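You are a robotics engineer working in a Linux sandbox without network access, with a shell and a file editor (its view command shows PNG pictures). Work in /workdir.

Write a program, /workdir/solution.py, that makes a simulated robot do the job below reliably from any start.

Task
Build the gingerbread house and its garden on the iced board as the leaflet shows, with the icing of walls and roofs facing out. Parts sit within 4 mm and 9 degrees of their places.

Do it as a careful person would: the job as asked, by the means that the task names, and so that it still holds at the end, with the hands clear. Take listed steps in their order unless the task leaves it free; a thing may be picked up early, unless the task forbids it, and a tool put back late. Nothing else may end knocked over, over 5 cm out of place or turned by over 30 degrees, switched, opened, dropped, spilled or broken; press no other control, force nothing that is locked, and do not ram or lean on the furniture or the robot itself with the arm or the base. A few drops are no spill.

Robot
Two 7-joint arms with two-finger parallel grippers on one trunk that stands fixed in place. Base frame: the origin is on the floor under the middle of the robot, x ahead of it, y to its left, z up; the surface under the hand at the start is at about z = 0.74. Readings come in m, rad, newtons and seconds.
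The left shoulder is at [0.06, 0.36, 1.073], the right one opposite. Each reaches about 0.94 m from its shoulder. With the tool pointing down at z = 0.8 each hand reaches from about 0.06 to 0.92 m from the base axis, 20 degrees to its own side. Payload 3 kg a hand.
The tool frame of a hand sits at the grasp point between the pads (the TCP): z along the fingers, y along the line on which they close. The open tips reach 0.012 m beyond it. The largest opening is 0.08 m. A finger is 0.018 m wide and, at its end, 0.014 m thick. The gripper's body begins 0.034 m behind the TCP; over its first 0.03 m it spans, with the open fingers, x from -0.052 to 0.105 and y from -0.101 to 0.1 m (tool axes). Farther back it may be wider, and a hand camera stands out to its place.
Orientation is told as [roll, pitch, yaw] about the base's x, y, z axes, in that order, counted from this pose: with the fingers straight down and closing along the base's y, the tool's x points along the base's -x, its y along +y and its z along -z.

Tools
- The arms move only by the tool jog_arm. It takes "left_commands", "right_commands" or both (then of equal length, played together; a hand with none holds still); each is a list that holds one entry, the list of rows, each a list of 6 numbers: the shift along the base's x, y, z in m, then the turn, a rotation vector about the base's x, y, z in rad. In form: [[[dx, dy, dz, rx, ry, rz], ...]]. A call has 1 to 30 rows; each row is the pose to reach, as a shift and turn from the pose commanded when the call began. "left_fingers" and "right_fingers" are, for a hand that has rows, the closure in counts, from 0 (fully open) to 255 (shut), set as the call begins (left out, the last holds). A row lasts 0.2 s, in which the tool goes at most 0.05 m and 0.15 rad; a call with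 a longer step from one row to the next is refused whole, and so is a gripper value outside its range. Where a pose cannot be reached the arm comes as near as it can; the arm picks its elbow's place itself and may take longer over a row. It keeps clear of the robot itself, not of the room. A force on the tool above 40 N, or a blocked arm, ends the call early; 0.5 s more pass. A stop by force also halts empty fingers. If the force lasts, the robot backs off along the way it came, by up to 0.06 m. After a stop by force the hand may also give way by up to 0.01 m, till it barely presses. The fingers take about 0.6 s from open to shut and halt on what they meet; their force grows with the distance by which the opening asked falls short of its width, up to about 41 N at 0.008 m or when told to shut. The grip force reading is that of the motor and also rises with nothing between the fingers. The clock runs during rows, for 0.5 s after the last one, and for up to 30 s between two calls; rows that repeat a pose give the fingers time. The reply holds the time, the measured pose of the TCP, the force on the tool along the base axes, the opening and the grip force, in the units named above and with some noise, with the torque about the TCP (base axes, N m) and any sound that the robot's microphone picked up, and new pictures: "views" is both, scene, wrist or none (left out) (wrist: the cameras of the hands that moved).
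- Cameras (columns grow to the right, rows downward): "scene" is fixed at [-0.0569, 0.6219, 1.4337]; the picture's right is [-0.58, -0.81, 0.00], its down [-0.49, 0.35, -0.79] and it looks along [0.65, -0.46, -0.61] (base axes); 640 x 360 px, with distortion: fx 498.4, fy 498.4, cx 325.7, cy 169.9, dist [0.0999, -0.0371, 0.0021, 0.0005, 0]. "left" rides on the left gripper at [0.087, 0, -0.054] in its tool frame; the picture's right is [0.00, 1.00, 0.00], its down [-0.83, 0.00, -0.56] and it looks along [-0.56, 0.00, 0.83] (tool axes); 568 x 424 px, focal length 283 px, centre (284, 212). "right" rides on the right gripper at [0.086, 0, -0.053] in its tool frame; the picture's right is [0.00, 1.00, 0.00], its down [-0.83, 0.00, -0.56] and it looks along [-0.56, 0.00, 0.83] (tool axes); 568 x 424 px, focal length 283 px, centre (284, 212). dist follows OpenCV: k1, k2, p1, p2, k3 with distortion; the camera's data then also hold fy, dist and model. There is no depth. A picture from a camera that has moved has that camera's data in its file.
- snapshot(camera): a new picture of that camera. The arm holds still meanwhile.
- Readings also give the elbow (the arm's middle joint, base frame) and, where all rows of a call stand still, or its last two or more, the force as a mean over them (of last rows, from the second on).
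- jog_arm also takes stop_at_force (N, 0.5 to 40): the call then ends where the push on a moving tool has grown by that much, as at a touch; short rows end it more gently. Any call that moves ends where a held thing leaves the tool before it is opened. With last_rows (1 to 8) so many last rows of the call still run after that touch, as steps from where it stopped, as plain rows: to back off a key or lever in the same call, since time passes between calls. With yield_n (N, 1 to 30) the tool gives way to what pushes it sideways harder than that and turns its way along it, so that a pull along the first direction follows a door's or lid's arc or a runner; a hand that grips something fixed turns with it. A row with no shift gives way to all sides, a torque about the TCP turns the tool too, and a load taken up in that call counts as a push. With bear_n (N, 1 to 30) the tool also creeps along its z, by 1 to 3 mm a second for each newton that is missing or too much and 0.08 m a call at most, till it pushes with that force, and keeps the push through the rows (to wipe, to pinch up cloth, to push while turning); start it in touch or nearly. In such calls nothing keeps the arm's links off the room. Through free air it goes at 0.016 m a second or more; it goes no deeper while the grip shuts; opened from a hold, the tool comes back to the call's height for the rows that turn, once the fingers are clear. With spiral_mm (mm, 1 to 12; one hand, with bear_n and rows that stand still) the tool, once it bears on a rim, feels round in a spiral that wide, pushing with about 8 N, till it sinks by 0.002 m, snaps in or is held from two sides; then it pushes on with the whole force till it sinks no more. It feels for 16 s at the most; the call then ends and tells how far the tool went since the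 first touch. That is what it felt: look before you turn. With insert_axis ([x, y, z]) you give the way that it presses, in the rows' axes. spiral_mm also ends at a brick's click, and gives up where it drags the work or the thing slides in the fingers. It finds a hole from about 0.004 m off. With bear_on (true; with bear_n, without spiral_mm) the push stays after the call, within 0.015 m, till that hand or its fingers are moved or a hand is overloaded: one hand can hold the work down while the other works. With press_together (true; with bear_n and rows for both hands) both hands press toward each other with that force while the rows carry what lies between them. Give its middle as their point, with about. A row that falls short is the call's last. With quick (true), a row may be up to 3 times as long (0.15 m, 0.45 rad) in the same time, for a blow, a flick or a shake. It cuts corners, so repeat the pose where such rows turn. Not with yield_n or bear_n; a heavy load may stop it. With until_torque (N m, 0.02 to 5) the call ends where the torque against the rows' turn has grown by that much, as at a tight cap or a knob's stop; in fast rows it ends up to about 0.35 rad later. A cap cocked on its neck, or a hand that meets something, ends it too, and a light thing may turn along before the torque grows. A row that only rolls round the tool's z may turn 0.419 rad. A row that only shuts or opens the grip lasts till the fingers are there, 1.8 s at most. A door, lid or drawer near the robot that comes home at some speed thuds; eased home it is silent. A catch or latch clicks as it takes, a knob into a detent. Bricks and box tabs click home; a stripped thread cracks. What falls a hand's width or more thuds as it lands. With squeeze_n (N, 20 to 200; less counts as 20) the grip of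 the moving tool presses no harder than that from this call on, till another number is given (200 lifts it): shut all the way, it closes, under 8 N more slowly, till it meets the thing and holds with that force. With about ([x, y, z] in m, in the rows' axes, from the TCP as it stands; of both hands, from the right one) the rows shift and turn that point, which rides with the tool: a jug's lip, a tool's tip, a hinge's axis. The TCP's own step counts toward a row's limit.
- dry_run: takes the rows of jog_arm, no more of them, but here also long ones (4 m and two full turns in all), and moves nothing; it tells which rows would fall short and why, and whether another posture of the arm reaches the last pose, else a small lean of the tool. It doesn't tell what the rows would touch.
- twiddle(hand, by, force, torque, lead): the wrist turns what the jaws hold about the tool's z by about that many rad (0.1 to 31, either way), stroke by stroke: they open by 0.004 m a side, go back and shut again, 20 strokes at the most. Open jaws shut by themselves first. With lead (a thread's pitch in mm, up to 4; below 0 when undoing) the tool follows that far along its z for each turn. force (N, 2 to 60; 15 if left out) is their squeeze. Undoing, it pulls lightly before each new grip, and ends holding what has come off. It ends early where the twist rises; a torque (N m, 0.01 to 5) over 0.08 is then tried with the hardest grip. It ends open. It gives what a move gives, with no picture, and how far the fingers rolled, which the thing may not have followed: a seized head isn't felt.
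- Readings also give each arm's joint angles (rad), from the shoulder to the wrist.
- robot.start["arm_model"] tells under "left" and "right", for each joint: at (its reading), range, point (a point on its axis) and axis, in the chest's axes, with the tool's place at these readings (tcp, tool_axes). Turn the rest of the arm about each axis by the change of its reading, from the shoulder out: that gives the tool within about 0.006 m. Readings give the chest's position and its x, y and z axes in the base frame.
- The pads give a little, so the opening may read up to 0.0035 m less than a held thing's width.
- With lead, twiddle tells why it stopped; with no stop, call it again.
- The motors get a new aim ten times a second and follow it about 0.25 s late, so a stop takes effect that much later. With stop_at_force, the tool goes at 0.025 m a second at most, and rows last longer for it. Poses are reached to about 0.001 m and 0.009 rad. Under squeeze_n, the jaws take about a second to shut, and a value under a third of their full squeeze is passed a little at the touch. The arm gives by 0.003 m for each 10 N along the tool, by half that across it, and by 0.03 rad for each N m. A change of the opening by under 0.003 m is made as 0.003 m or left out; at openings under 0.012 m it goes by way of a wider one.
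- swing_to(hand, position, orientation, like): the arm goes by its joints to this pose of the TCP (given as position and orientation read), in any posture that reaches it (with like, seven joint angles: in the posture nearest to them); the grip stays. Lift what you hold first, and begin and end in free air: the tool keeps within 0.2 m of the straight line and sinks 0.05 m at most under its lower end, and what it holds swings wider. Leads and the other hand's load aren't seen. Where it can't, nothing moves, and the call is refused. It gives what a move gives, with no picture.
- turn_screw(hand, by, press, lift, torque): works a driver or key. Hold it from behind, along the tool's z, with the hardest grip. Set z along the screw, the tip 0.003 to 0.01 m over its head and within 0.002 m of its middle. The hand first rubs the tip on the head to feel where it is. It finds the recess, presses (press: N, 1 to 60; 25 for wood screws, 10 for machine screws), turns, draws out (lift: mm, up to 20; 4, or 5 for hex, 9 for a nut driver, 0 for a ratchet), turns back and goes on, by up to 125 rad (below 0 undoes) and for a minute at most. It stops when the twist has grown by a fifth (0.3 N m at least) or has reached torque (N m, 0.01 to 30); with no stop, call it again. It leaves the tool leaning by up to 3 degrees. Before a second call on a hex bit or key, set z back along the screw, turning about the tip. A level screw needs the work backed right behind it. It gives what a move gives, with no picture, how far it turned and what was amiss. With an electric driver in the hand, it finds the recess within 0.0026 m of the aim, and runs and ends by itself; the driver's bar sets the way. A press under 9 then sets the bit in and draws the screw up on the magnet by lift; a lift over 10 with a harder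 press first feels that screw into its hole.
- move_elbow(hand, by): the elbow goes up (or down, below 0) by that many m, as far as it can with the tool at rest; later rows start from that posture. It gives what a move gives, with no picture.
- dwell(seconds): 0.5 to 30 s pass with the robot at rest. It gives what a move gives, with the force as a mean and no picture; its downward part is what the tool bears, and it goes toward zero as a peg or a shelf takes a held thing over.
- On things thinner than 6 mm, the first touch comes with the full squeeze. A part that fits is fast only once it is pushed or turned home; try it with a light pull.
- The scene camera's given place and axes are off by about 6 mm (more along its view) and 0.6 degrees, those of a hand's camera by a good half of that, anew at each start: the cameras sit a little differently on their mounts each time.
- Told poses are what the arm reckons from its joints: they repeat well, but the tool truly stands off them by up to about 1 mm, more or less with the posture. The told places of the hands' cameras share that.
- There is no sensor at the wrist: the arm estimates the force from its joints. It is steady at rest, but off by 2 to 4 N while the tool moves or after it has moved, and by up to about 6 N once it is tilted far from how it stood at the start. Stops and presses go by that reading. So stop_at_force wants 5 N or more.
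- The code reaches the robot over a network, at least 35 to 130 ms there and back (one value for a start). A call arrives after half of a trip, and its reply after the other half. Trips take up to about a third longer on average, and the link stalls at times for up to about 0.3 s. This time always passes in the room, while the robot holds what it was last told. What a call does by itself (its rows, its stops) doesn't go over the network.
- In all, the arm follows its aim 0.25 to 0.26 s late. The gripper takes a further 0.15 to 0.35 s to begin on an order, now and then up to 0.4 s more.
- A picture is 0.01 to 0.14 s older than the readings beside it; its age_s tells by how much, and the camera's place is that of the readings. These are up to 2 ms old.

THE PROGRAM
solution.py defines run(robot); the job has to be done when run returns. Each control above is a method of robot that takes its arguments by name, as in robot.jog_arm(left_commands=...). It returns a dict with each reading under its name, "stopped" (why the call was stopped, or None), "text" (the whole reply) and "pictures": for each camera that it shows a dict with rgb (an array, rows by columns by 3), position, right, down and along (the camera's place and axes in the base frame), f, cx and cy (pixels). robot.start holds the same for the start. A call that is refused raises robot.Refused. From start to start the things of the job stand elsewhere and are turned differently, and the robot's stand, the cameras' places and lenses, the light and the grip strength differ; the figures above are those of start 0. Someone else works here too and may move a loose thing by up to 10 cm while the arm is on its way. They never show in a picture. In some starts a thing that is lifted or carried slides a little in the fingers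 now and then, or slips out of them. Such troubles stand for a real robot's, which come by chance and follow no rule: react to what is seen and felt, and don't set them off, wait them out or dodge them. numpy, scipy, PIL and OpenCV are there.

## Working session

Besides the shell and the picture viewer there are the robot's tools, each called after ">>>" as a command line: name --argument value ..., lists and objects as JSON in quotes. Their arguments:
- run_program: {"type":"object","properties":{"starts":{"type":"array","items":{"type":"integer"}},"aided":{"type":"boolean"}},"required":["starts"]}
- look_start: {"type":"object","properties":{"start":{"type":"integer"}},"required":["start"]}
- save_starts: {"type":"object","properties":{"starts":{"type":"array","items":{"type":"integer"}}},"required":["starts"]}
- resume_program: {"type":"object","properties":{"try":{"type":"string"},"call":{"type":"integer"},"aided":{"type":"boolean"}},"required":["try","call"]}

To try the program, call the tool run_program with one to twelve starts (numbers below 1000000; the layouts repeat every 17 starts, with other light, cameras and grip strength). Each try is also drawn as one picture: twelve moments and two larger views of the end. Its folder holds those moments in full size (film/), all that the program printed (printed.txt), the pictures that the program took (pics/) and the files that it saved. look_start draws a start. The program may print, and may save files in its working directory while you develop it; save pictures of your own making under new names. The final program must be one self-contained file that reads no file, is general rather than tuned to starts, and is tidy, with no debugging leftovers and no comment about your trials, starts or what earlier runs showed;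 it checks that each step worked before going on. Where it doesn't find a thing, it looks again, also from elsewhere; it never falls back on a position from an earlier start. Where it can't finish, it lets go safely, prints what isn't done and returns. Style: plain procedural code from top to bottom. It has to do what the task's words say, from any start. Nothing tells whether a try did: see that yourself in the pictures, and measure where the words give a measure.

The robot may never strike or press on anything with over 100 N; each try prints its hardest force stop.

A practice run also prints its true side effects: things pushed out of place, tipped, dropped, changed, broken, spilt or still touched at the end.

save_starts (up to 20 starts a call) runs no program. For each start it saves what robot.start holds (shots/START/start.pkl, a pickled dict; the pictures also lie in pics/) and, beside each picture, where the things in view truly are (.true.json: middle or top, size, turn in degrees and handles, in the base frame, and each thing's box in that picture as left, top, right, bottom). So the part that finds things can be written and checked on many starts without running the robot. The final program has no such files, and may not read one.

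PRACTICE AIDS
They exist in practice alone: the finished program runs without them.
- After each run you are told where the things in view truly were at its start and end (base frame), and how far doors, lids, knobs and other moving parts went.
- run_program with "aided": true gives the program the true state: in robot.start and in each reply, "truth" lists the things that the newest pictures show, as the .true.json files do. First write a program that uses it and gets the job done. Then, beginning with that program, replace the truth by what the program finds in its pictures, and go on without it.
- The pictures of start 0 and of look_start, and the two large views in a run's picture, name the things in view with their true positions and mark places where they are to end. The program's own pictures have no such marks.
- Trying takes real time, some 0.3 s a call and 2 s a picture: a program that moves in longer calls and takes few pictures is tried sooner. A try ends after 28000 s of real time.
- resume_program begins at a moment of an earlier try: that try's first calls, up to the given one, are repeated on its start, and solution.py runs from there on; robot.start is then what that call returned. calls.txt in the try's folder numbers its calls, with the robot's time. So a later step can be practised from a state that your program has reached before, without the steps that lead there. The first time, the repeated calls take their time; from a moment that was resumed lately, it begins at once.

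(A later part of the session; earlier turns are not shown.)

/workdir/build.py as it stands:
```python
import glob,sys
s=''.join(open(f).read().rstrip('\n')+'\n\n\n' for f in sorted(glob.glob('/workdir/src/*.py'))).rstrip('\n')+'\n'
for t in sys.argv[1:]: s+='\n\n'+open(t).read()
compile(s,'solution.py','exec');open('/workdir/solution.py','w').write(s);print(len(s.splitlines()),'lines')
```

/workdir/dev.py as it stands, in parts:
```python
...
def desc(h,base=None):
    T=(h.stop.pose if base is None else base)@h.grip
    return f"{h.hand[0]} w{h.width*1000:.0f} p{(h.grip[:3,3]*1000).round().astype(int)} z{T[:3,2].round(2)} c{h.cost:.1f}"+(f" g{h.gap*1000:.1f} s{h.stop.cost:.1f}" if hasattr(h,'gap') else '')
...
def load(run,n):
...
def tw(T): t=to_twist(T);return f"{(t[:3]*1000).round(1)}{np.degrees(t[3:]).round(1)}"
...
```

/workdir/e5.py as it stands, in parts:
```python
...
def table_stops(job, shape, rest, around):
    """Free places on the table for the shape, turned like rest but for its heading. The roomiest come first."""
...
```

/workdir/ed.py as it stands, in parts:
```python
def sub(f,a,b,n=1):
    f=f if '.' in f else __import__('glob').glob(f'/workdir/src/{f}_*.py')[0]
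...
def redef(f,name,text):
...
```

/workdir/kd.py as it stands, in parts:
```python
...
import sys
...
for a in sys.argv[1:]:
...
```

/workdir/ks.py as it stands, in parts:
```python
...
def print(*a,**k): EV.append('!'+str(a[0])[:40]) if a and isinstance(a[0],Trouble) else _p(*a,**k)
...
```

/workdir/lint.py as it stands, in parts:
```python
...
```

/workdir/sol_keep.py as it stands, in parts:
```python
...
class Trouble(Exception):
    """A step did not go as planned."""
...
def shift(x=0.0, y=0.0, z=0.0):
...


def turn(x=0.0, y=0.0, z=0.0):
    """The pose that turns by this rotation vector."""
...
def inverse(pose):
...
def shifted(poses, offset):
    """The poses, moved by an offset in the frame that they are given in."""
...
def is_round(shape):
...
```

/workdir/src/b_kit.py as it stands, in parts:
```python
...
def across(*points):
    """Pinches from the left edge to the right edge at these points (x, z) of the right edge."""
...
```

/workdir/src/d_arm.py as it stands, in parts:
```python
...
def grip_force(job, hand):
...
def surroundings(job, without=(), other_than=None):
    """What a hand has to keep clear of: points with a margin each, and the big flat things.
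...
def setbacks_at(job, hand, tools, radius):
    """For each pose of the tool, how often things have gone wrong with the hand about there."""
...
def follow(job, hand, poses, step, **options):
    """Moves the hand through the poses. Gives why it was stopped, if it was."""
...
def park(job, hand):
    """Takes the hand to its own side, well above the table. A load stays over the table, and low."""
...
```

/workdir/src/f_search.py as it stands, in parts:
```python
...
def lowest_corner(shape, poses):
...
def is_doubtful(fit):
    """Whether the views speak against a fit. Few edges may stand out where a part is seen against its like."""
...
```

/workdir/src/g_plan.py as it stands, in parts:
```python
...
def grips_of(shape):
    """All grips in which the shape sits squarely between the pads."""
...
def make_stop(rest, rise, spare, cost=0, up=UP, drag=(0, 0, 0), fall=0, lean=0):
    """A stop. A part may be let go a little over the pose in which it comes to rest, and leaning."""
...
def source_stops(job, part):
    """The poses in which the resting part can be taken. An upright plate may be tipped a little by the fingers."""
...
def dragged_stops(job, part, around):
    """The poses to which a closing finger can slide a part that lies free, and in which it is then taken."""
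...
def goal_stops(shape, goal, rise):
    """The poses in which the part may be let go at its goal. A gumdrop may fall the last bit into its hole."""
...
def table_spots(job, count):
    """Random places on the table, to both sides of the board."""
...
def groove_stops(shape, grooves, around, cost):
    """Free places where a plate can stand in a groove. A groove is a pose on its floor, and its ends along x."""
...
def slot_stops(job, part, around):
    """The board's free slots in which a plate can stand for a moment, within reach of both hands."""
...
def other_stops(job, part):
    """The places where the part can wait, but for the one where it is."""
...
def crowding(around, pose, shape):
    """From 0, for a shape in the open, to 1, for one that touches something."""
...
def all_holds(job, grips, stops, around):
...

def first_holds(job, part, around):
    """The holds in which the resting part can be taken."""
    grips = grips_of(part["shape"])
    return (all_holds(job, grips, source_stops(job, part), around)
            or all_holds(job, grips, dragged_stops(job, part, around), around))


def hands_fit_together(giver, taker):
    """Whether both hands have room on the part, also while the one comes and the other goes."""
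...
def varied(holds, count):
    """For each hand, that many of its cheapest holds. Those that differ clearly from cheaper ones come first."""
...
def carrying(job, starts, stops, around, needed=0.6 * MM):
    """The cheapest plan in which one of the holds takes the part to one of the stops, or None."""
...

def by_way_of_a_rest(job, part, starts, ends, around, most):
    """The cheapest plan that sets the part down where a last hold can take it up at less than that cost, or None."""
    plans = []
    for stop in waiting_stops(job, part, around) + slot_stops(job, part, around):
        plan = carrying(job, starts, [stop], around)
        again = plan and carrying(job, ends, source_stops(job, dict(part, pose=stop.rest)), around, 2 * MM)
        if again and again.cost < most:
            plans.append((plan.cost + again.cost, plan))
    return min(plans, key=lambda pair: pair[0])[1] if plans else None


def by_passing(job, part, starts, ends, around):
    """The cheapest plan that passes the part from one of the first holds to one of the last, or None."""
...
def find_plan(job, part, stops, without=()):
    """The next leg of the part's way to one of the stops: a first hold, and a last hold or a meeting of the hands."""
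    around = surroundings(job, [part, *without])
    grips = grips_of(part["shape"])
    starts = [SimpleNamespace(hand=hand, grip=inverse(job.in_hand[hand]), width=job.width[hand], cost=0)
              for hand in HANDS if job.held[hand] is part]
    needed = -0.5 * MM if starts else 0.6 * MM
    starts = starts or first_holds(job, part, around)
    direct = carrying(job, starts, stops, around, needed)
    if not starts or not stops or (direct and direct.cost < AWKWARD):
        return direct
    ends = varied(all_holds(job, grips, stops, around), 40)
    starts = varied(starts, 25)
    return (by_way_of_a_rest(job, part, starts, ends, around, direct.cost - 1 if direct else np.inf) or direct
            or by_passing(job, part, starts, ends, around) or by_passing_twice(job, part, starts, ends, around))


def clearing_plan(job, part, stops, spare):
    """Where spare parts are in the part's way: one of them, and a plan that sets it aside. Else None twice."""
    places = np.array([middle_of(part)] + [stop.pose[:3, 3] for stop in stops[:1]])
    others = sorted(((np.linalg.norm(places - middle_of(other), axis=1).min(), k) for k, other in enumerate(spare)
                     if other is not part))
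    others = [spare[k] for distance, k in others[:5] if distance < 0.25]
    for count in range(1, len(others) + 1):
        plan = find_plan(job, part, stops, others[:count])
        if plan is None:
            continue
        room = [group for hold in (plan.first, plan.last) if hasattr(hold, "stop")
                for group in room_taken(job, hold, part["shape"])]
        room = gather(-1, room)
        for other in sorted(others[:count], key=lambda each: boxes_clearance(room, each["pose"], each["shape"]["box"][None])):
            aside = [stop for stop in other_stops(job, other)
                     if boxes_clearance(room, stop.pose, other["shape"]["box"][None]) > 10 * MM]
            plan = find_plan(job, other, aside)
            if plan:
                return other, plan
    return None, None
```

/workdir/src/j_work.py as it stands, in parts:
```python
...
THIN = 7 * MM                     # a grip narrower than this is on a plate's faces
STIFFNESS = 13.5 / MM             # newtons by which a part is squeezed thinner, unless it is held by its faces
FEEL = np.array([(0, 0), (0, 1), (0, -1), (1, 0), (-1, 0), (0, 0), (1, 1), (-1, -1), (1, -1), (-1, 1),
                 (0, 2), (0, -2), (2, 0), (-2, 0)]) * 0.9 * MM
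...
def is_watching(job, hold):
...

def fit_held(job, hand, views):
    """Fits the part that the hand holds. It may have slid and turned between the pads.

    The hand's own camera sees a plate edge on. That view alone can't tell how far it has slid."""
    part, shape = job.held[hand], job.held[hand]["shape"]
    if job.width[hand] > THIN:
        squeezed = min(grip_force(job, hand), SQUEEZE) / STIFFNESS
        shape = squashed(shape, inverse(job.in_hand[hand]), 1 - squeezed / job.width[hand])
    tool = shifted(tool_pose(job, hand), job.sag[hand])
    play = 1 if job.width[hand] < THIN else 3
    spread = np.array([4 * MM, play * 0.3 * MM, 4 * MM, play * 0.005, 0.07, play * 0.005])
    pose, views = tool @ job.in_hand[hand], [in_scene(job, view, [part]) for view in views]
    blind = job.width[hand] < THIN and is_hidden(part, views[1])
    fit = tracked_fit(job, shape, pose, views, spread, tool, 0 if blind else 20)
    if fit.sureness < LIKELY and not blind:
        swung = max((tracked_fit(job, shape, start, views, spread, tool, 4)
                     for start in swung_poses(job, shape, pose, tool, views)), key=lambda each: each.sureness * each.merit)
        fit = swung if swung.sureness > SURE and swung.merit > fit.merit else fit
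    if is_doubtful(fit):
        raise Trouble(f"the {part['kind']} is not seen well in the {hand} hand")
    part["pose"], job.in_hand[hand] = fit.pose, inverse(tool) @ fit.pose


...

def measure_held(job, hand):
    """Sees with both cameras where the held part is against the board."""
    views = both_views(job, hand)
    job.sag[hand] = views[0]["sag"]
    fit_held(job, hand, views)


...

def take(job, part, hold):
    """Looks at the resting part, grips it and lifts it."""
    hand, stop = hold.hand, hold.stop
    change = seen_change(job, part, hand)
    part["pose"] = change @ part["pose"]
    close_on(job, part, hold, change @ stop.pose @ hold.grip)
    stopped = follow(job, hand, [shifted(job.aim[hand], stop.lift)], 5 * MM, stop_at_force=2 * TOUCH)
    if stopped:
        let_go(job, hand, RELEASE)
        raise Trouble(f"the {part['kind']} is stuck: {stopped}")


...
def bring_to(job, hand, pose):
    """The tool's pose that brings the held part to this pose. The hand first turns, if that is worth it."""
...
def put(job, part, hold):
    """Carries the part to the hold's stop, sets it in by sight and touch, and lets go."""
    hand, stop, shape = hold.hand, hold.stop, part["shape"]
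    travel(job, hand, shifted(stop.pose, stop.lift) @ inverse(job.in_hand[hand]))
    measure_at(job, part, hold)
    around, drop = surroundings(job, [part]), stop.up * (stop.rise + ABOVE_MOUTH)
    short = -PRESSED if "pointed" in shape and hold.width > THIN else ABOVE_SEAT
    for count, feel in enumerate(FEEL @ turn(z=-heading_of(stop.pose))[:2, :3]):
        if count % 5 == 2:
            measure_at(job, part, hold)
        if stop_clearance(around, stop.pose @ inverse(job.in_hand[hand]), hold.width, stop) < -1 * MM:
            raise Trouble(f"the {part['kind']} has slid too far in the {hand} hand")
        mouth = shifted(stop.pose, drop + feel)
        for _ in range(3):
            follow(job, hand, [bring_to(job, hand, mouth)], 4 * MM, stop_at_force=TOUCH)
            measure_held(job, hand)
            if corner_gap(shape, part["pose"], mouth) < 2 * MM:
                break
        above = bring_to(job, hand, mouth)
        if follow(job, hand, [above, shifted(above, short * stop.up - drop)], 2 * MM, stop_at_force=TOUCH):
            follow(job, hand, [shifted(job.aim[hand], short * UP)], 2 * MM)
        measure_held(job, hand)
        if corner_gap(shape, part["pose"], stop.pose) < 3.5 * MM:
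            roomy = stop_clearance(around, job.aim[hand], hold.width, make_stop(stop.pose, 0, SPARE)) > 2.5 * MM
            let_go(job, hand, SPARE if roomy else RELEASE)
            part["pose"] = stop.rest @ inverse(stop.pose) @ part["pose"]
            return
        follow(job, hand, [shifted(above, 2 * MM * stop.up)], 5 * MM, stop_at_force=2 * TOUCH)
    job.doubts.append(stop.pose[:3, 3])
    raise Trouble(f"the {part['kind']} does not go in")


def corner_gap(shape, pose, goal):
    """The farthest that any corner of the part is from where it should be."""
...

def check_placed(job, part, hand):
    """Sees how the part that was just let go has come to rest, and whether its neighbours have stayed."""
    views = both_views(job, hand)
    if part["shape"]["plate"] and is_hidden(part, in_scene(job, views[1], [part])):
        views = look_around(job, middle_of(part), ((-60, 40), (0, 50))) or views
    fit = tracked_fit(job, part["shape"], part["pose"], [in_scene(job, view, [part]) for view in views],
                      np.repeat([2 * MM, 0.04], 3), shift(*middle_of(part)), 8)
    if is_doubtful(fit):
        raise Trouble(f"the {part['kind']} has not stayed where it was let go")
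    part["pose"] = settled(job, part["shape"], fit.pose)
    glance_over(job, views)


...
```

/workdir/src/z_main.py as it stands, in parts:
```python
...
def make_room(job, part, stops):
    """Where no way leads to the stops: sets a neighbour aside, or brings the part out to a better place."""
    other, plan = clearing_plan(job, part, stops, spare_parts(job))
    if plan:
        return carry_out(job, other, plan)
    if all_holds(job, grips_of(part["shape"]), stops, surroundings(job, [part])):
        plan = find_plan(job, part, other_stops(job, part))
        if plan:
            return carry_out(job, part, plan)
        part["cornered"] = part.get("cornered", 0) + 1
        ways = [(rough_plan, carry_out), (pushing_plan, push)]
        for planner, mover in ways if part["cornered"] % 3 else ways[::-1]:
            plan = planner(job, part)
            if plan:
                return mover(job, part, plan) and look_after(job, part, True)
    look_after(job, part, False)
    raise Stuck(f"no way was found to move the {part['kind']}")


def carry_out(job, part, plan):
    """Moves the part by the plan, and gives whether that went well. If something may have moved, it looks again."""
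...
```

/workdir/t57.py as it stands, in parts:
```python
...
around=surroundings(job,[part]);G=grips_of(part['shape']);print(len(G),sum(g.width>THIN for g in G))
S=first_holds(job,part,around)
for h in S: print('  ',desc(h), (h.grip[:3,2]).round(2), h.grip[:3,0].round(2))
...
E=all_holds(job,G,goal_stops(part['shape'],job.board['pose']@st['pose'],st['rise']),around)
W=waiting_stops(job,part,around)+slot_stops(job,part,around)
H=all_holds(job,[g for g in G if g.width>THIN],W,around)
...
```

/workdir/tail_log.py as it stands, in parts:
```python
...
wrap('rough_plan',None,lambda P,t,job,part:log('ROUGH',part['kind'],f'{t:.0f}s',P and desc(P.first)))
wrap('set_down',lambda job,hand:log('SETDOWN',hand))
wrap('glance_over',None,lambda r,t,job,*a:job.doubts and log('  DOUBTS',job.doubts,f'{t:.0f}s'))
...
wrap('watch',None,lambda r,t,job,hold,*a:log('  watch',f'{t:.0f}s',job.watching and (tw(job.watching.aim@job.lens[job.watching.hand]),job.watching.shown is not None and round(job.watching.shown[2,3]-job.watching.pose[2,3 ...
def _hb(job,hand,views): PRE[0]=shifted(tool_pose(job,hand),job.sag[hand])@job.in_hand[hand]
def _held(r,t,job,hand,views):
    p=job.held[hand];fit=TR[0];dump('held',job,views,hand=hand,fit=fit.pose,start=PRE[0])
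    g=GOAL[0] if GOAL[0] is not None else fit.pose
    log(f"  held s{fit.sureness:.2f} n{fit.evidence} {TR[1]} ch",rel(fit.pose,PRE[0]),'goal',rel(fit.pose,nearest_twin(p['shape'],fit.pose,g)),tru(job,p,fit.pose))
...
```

View /workdir/pics/a.png

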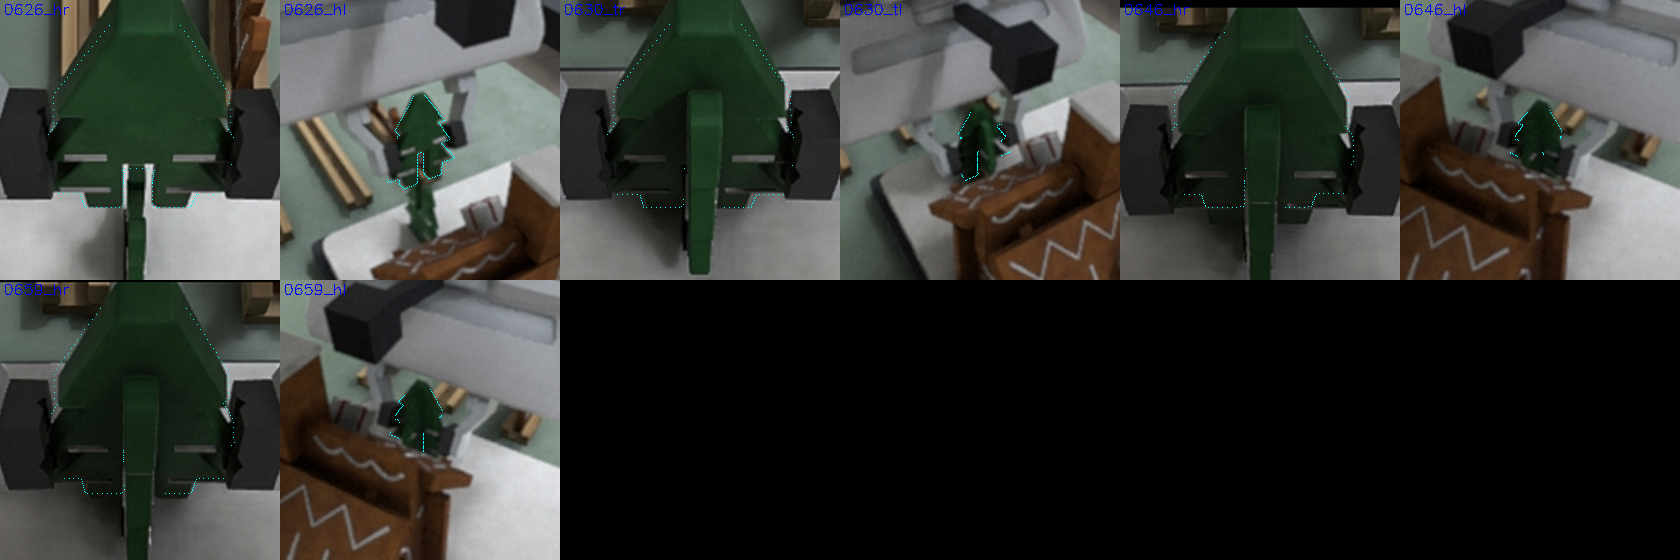

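```bash
cd /workdir && cat ed.py && cat > e14.py <<'E'
from ed import *
redef('g','waiting_stops','''def table_stops(job, shape, around):
    """Free places on the table where the shape can lie.

    A gumdrop that was taken lying can't be turned quite upright there. It is let go leaning, and rights itself."""
    poses = np.array([shift(*spot) @ turn(z=job.random.uniform(-np.pi, np.pi)) @ rest @ shift(*-shape["middle"])
                      for rest in shape["rests"] for spot in table_spots(job, 120)])
    poses[:, 2, 3] += job.table - lowest_corner(shape, poses)
    costs = [crowding(around, pose, shape) for pose in poses]
    releases = [(0, 0)] + [(3.2 * MM, lean * DEG) for lean in (-20, 20) if is_round(shape)]
    return [make_stop(poses[k], 0, RELEASE, costs[k] + 400 * fall, fall=fall, lean=lean)
            for k in np.argsort(costs)[:40 * len(shape["rests"])] if costs[k] < 0.75 for fall, lean in releases]


def waiting_stops(job, part, around):
    """Free places off the board where the part can wait: in the racks for a plate, else on the table."""
    if not part["shape"]["plate"]:
        return table_stops(job, part["shape"], around)
    racks = [(rack["pose"] @ shift(z=RACK_FLOOR), rack["shape"]["box"][:, 0] + (5 * MM, -5 * MM))
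             for rack in job.fixtures[2:]]
    return groove_stops(part["shape"], racks, around, 0)
''')
redef('g','first_holds','''def first_holds(job, part, around):
    """The holds in which the resting part can be taken, but for those that have failed time and again."""
    def usable(stops):
        return [hold for hold in all_holds(job, grips_of(part["shape"]), stops, around)
                if setbacks_at(job, hold.hand, (hold.stop.pose @ hold.grip)[None], 15 * MM) < 3]

    return usable(source_stops(job, part)) or usable(dragged_stops(job, part, around))
''')
redef('g','by_way_of_a_rest','''def by_way_of_a_rest(job, part, starts, ends, rests, around, most=np.inf, needed=2 * MM):
    """The cheapest plan that sets the part down where a last hold can take it up at less than that cost, or None."""
    plans = []
    for stop in rests:
        plan = carrying(job, starts, [stop], around)
        again = plan and carrying(job, ends, source_stops(job, dict(part, pose=stop.rest)), around, needed)
        if again and again.cost < most:
            plans.append((plan.cost + again.cost, plan))
    return min(plans, key=lambda pair: pair[0])[1] if plans else None
''')
sub('g','''    starts = varied(starts, 25)
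    return (by_way_of_a_rest(job, part, starts, ends, around, direct.cost - 1 if direct else np.inf) or direct
''','''    starts, rests = varied(starts, 25), waiting_stops(job, part, around) + slot_stops(job, part, around)
    return (by_way_of_a_rest(job, part, starts, ends, rests, around, direct.cost - 1 if direct else np.inf) or direct
''')
sub('g','''def clearing_plan(''','''def turning_plan(job, part):
    """A plan that lays a plate down anew, turned so that it can be taken by its rim and stood in a rack, or None."""
    shape, around = part["shape"], surroundings(job, [part])
    if not shape["plate"]:
        return None
    rims = [each for each in grips_of(shape) if each.width > THIN and abs(each.grip[1, 2]) > 0.6]
    ends = all_holds(job, rims, waiting_stops(job, part, around), around)
    starts = varied(first_holds(job, part, around), 25)
    return by_way_of_a_rest(job, part, starts, ends, table_stops(job, shape, around), around, needed=0.6 * MM)


def clearing_plan(''')
sub('z','''        plan = find_plan(job, part, other_stops(job, part))
        if plan:
            return carry_out(job, part, plan)
        part[''','''        plan = find_plan(job, part, other_stops(job, part)) or turning_plan(job, part)
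        if plan:
            return carry_out(job, part, plan)
        part[''')
sub('j','''STIFFNESS = 13.5 / MM             # newtons by which a part is squeezed thinner, unless it is held by its faces
''','''GIVE = 0.8 * MM                   # how much thinner a part looks in a light grip, unless it is held by its faces
STIFFNESS = 26 / MM               # and the newtons by which it is squeezed thinner still
''')
sub('j','squeezed = min(grip_force(job, hand), SQUEEZE) / STIFFNESS','squeezed = GIVE + min(grip_force(job, hand), SQUEEZE) / STIFFNESS')
sub('j','''def fit_held(job, hand, views):
    """Fits the part that the hand holds. It may have slid and turned between the pads.

    The hand's own camera sees a plate edge on. That view alone can't tell how far it has slid."""''','''def fit_held(job, hand, views, felt=False):
    """Fits the part that the hand holds. It may have slid and turned between the pads.

    The hand's own camera sees a plate edge on. That view alone can't tell how far it has slid.
    Where the part was felt to go into its seat, it takes a sure fit to say otherwise."""''')
sub('j','''    if is_doubtful(fit):
        raise Trouble(f"the {part['kind']} is not seen well in''','''    if felt and fit.sureness < SURE and fit.colour > 0.5:
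        return
    if is_doubtful(fit):
        raise Trouble(f"the {part['kind']} is not seen well in''')
sub('j','def measure_held(job, hand):','def measure_held(job, hand, felt=False):')
sub('j','''    job.sag[hand] = views[0]["sag"]
    fit_held(job, hand, views)''','''    job.sag[hand] = views[0]["sag"]
    fit_held(job, hand, views, felt)''')
sub('j','''def take(job, part, hold):''','''def feel_along(job, hand, poses, step, force=TOUCH):
    """Moves a hand with its load till it touches something. The free hand makes way if the arms come too close."""
    other, stopped = OTHER[hand], follow(job, hand, poses, step, stop_at_force=force)
    if stopped == OUT_OF_REACH and "other arm" in job.reading["text"]:
        job.setbacks[other] += [job.aim[other]] * 2
        if park(job, other):
            stopped = follow(job, hand, poses[-1:], step, stop_at_force=force)
    return stopped


def take(job, part, hold):''')
sub('j','stopped = follow(job, hand, [shifted(job.aim[hand], stop.lift)], 5 * MM, stop_at_force=2 * TOUCH)','stopped = feel_along(job, hand, [shifted(job.aim[hand], stop.lift)], 5 * MM, 2 * TOUCH)')
sub('j','''        if count % 5 == 2:
''','''        if count % 5 == 2 or job.watching and not is_watching(job, hold):
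''')
sub('j','follow(job, hand, [bring_to(job, hand, mouth)], 4 * MM, stop_at_force=TOUCH)','feel_along(job, hand, [bring_to(job, hand, mouth)], 4 * MM)')
sub('j','''        if follow(job, hand, [above, shifted(above, short * stop.up - drop)], 2 * MM, stop_at_force=TOUCH):
            follow(job, hand, [shifted(job.aim[hand], short * UP)], 2 * MM)
        measure_held(job, hand)
        if corner_gap(shape, part["pose"], stop.pose) < 3.5 * MM:
''','''        if feel_along(job, hand, [above, shifted(above, short * stop.up - drop)], 2 * MM):
            follow(job, hand, [shifted(job.aim[hand], short * UP)], 2 * MM)
        measure_held(job, hand, corner_gap(shape, part["pose"], stop.pose) < 2.5 * MM)
        if is_home(part, stop):
''')
sub('j','''            part["pose"] = stop.rest @ inverse(stop.pose) @ part["pose"]
''','''            part["pose"] = stop.rest if is_round(shape) else part["pose"]
''')
sub('j','follow(job, hand, [shifted(above, 2 * MM * stop.up)], 5 * MM, stop_at_force=2 * TOUCH)','feel_along(job, hand, [shifted(above, 2 * MM * stop.up)], 5 * MM, 2 * TOUCH)')
sub('j','''def check_placed(''','''def is_home(part, stop):
    """Whether the held part may be let go at the stop. A gumdrop drops in by itself once its foot is in the hole."""
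    shape, pose = part["shape"], part["pose"]
    return corner_gap(shape, pose, stop.pose) < 3.5 * MM or is_round(shape) and corner_gap(shape, pose, stop.rest) < 6.5 * MM


def check_placed(''')
E
python e14.py && sed -i 's/def _hb(job,hand,views):/def _hb(job,hand,views,*a):/; s/def _held(r,t,job,hand,views):/def _held(r,t,job,hand,views,*a):/' tail_log.py && sed -i "s/^wrap('set_down',lambda job,hand:log/wrap('turning_plan',None,lambda P,t,job,part:log('TURN',part['kind'],f'{t:.0f}s',P and desc(P.first)+' > '+desc(P.last)))\n&/" tail_log.py && python build.py && python lint.py | tail -20; export OMP_NUM_THREADS=1 OPENBLAS_NUM_THREADS=1; (python kd.py 023_start127:240 023_start127:291 > o1.txt 2>&1 &  python kd.py 023_start127:339 023_start127:378 023_start120:234 023_start120:277 > o2.txt 2>&1; wait); cat o1.txt o2.txt
```

```text
def sub(f,a,b,n=1):
    f=f if '.' in f else __import__('glob').glob(f'/workdir/src/{f}_*.py')[0]
    s=open(f).read();assert s.count(a)>=1,(f,a);assert n==0 or s.count(a)==1,('many',f,a);open(f,'w').write(s.replace(a,b))
def redef(f,name,text):
    import re
    f=f if '.' in f else __import__('glob').glob(f'/workdir/src/{f}_*.py')[0]
    s=open(f).read();m=re.search(r'^def '+name+r'\(.*?(?=^\S|\Z)',s,re.S|re.M) 
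    i=s.index('def '+name+'(') if s.startswith('def '+name+'(') else s.index('\ndef '+name+'(')+1
    m=re.search(r'\n\n\n(?=\S)|\Z',s[i:]);j=i+m.start()
    rest=s[j:] if text.strip() else s[j:].lstrip('\n')
    open(f,'w').write((s[:i]+text.strip('\n')+rest).rstrip('\n')+'\n')
2821 lines
unused globals {'run'}
long [915, 983, 1384, 1410, 1433, 1864, 1936, 1984, 2038, 2062, 2109, 2136, 2306]
Still running in the background as job /tmp/bash_jobs.1000/851a9eaf39bb (pid 8313).
```

```bash
cd /workdir && cat o1.txt o2.txt; ps aux | grep kd.py | head
```

```text
023_start127:240 OK   door r51>rough(g2) setdown r25>meet(g1) l25>rest l6>put(g3) 73s
agent     8345  0.0  0.0   4320  2648 ?        S    09:54   0:00 grep kd.py
```

```bash
cd /workdir && pkill -f kd.py; export OMP_NUM_THREADS=1 OPENBLAS_NUM_THREADS=1; cat > t61.py <<'E'
import sys
exec(open('/workdir/dev.py').read())
job,vs,d=load('023_start127',sys.argv[1]+'_plan');part=job.parts[d['part']];job.setbacks={h:[] for h in HANDS}
shape,around=part['shape'],surroundings(job,[part]);t=time.time()
rims=[each for each in grips_of(shape) if each.width > THIN and abs(each.grip[1, 2]) > 0.6]
ends=all_holds(job,rims,waiting_stops(job,part,around),around);print(len(rims),len(ends),time.time()-t)
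starts=varied(first_holds(job,part,around),25);T=table_stops(job,shape,around);print(len(starts),len(T),time.time()-t)
n=m=0
for stop in T:
    plan=carrying(job,starts,[stop],around);again=carrying(job,ends,source_stops(job,dict(part,pose=stop.rest)),around);n+=bool(plan);m+=bool(again)
    if plan and again: print(tw(stop.pose),desc(plan.first),desc(plan.last),desc(again.last))
print(n,m,time.time()-t)
E
timeout 300 python t61.py 0291
```

```text
448 24 1.7354018688201904
17 31 1.917802095413208
9 0 2.4679224491119385
```

```bash
cd /workdir && export OMP_NUM_THREADS=1 OPENBLAS_NUM_THREADS=1; cat > t62.py <<'E'
import sys
exec(open('/workdir/dev.py').read())
if len(sys.argv)>2: SHAPES['door']['pinches']+=across((12.5,5),(12.5,36.5))
job,vs,d=load('023_start127',sys.argv[1]+'_plan');part=job.parts[d['part']];job.setbacks={h:[] for h in HANDS}
shape,around=part['shape'],surroundings(job,[part]);t=time.time();G=grips_of(shape)
st=[s for s in STEPS if s['kind']==part['kind']][0]
E=varied(all_holds(job,G,goal_stops(part['shape'],job.board['pose']@st['pose'],st['rise']),around),40)
W=varied(all_holds(job,G,waiting_stops(job,part,around),around),40)
T=table_stops(job,shape,around);H=all_holds(job,G,T,around);print(len(H),time.time()-t)
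for h in H:
    if h.grip[1,2]<0: continue
    fe=sum(hands_fit_together(h,b) for b in E if b.hand!=h.hand);fw=sum(hands_fit_together(h,b) for b in W if b.hand!=h.hand)
    if fe+fw:
        t=time.time();a=by_passing(job,part,[h],E,around);b=by_passing(job,part,[h],W,around)
        print(desc(h),h.grip[:3,2].round(2),h.grip[:3,0].round(2),fe,fw,a and desc(a.taker),'|',b and desc(b.taker),f'{time.time()-t:.0f}s',flush=True)
E
(timeout 500 python t62.py 0291 > o1.txt & timeout 500 python t62.py 0291 x > o2.txt; wait); cat o1.txt o2.txt | sed -E 's/\[ +/[/g; s/ +\]/]/g; s/  +/ /g'
```

```text
104 12.383411169052124
l w25 p[0 -10 13] z[-0.26 0.04 -0.97] c4.6 g0.9 s0.4 [0. 0.97 0.26] [0. 0.26 -0.97] 0 6 None | None 4s
l w25 p[0 -12 7] z[0.56 0.43 -0.71] c5.4 g0.9 s0.4 [0. 0.71 0.71] [0. -0.71 0.71] 0 16 None | None 10s
l w25 p[0 -12 17] z[0.56 0.43 -0.71] c5.4 g0.9 s0.4 [0. 0.71 0.71] [0. -0.71 0.71] 0 2 None | None 1s
r w25 p[0 -10 7] z[-0. 0.26 -0.97] c4.5 g0.9 s0.4 [-0. 0.97 -0.26] [0. -0.26 -0.97] 0 1 None | l w25 p[0 11 32] z[0.86 -0.07 -0.5] c3.2 g6.0 s0.0 0s
r w25 p[0 -11 10] z[-0.01 0.5 -0.87] c4.7 g0.9 s0.4 [-0. 0.87 -0.5] [0. -0.5 -0.87] 0 1 None | None 1s
r w25 p[0 -12 13] z[-0.01 0.71 -0.71] c4.9 g0.9 s0.4 [-0. 0.71 -0.71] [0. -0.71 -0.71] 0 1 None | None 1s
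r w25 p[0 -10 23] z[-0.25 0.07 -0.97] c4.8 g0.9 s0.7 [0. 0.97 0.26] [0. 0.26 -0.97] 0 2 None | None 1s
r w25 p[0 -11 10] z[0.4 0.3 -0.87] c5.5 g0.9 s0.4 [0. 0.87 0.5] [0. -0.5 0.87] 0 1 None | l w25 p[0 11 32] z[0.86 -0.07 -0.5] c3.2 g6.0 s0.0 0s
158 14.301565647125244
l w25 p[0 -11 5] z[-0.07 -0.49 -0.87] c4.6 g0.9 s0.3 [-0. 0.87 -0.5] [0. -0.5 -0.87] 0 1 None | None 1s
l w25 p[0 -10 2] z[-0.21 -0.16 -0.97] c4.6 g0.9 s0.4 [-0. 0.97 -0.26] [0. -0.26 -0.97] 0 2 None | None 1s
l w25 p[0 -10 13] z[-0.26 0.04 -0.97] c4.6 g0.9 s0.4 [0. 0.97 0.26] [0. 0.26 -0.97] 0 6 None | None 4s
l w25 p[0 -12 2] z[0.59 -0.39 -0.71] c5.2 g0.9 s0.3 [0. 0.71 0.71] [0. -0.71 0.71] 0 27 None | r w25 p[0 -1 29] z[-0.5 0.04 -0.87] c0.9 g8.0 s0.0 14s
l w25 p[0 -12 7] z[0.56 0.43 -0.71] c5.4 g0.9 s0.4 [0. 0.71 0.71] [0. -0.71 0.71] 0 16 None | None 10s
l w25 p[0 -12 17] z[0.56 0.43 -0.71] c5.4 g0.9 s0.4 [0. 0.71 0.71] [0. -0.71 0.71] 0 2 None | None 1s
r w25 p[0 -10 7] z[-0. 0.26 -0.97] c4.5 g0.9 s0.4 [-0. 0.97 -0.26] [0. -0.26 -0.97] 0 2 None | l w25 p[0 11 36] z[0.86 -0.07 -0.5] c3.1 g8.0 s0.0 1s
r w25 p[0 -11 10] z[-0.01 0.5 -0.87] c4.7 g0.9 s0.4 [-0. 0.87 -0.5] [0. -0.5 -0.87] 0 1 None | None 1s
r w25 p[0 -11 5] z[-0.01 0.5 -0.87] c4.7 g0.9 s0.4 [-0. 0.87 -0.5] [0. -0.5 -0.87] 0 2 None | None 1s
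r w25 p[0 -12 13] z[-0.01 0.71 -0.71] c4.9 g0.9 s0.4 [-0. 0.71 -0.71] [0. -0.71 -0.71] 0 1 None | None 1s
r w25 p[0 -12 8] z[-0.01 0.71 -0.71] c4.9 g0.9 s0.4 [-0. 0.71 -0.71] [0. -0.71 -0.71] 0 1 None | None 1s
r w25 p[0 -10 23] z[-0.25 0.07 -0.97] c4.8 g0.9 s0.7 [0. 0.97 0.26] [0. 0.26 -0.97] 0 2 None | None 1s
r w25 p[0 -8 5] z[-0. 0. -1.] c4.7 g0.9 s0.7 [-0. 1. -0.] [0. -0. -1.] 0 2 None | l w25 p[0 11 36] z[0.86 -0.07 -0.5] c3.1 g8.0 s0.0 1s
r w25 p[0 -8 5] z[-0. 0. -1.] c4.7 g0.9 s0.7 [-0. 1. -0.] [-0. 0. 1.] 0 2 None | l w25 p[0 11 36] z[0.86 -0.07 -0.5] c3.1 g8.0 s0.0 1s
r w25 p[0 -8 10] z[-0. 0. -1.] c4.7 g0.9 s0.7 [-0. 1. -0.] [0. -0. -1.] 0 1 None | l w25 p[0 11 36] z[0.86 -0.07 -0.5] c3.1 g8.0 s0.0 0s
r w25 p[0 -8 10] z[-0. 0. -1.] c4.7 g0.9 s0.7 [-0. 1. -0.] [-0. 0. 1.] 0 1 None | l w25 p[0 11 36] z[0.86 -0.07 -0.5] c3.1 g8.0 s0.0 0s
r w25 p[0 -11 5] z[0.4 0.3 -0.87] c5.2 g0.9 s0.4 [0. 0.87 0.5] [0. -0.5 0.87] 0 1 None | l w25 p[0 11 36] z[0.86 -0.07 -0.5] c3.1 g8.0 s0.0 0s
r w25 p[0 -11 10] z[0.4 0.3 -0.87] c5.5 g0.9 s0.4 [0. 0.87 0.5] [0. -0.5 0.87] 0 1 None | l w25 p[0 11 36] z[0.86 -0.07 -0.5] c3.1 g8.0 s0.0 1s
```

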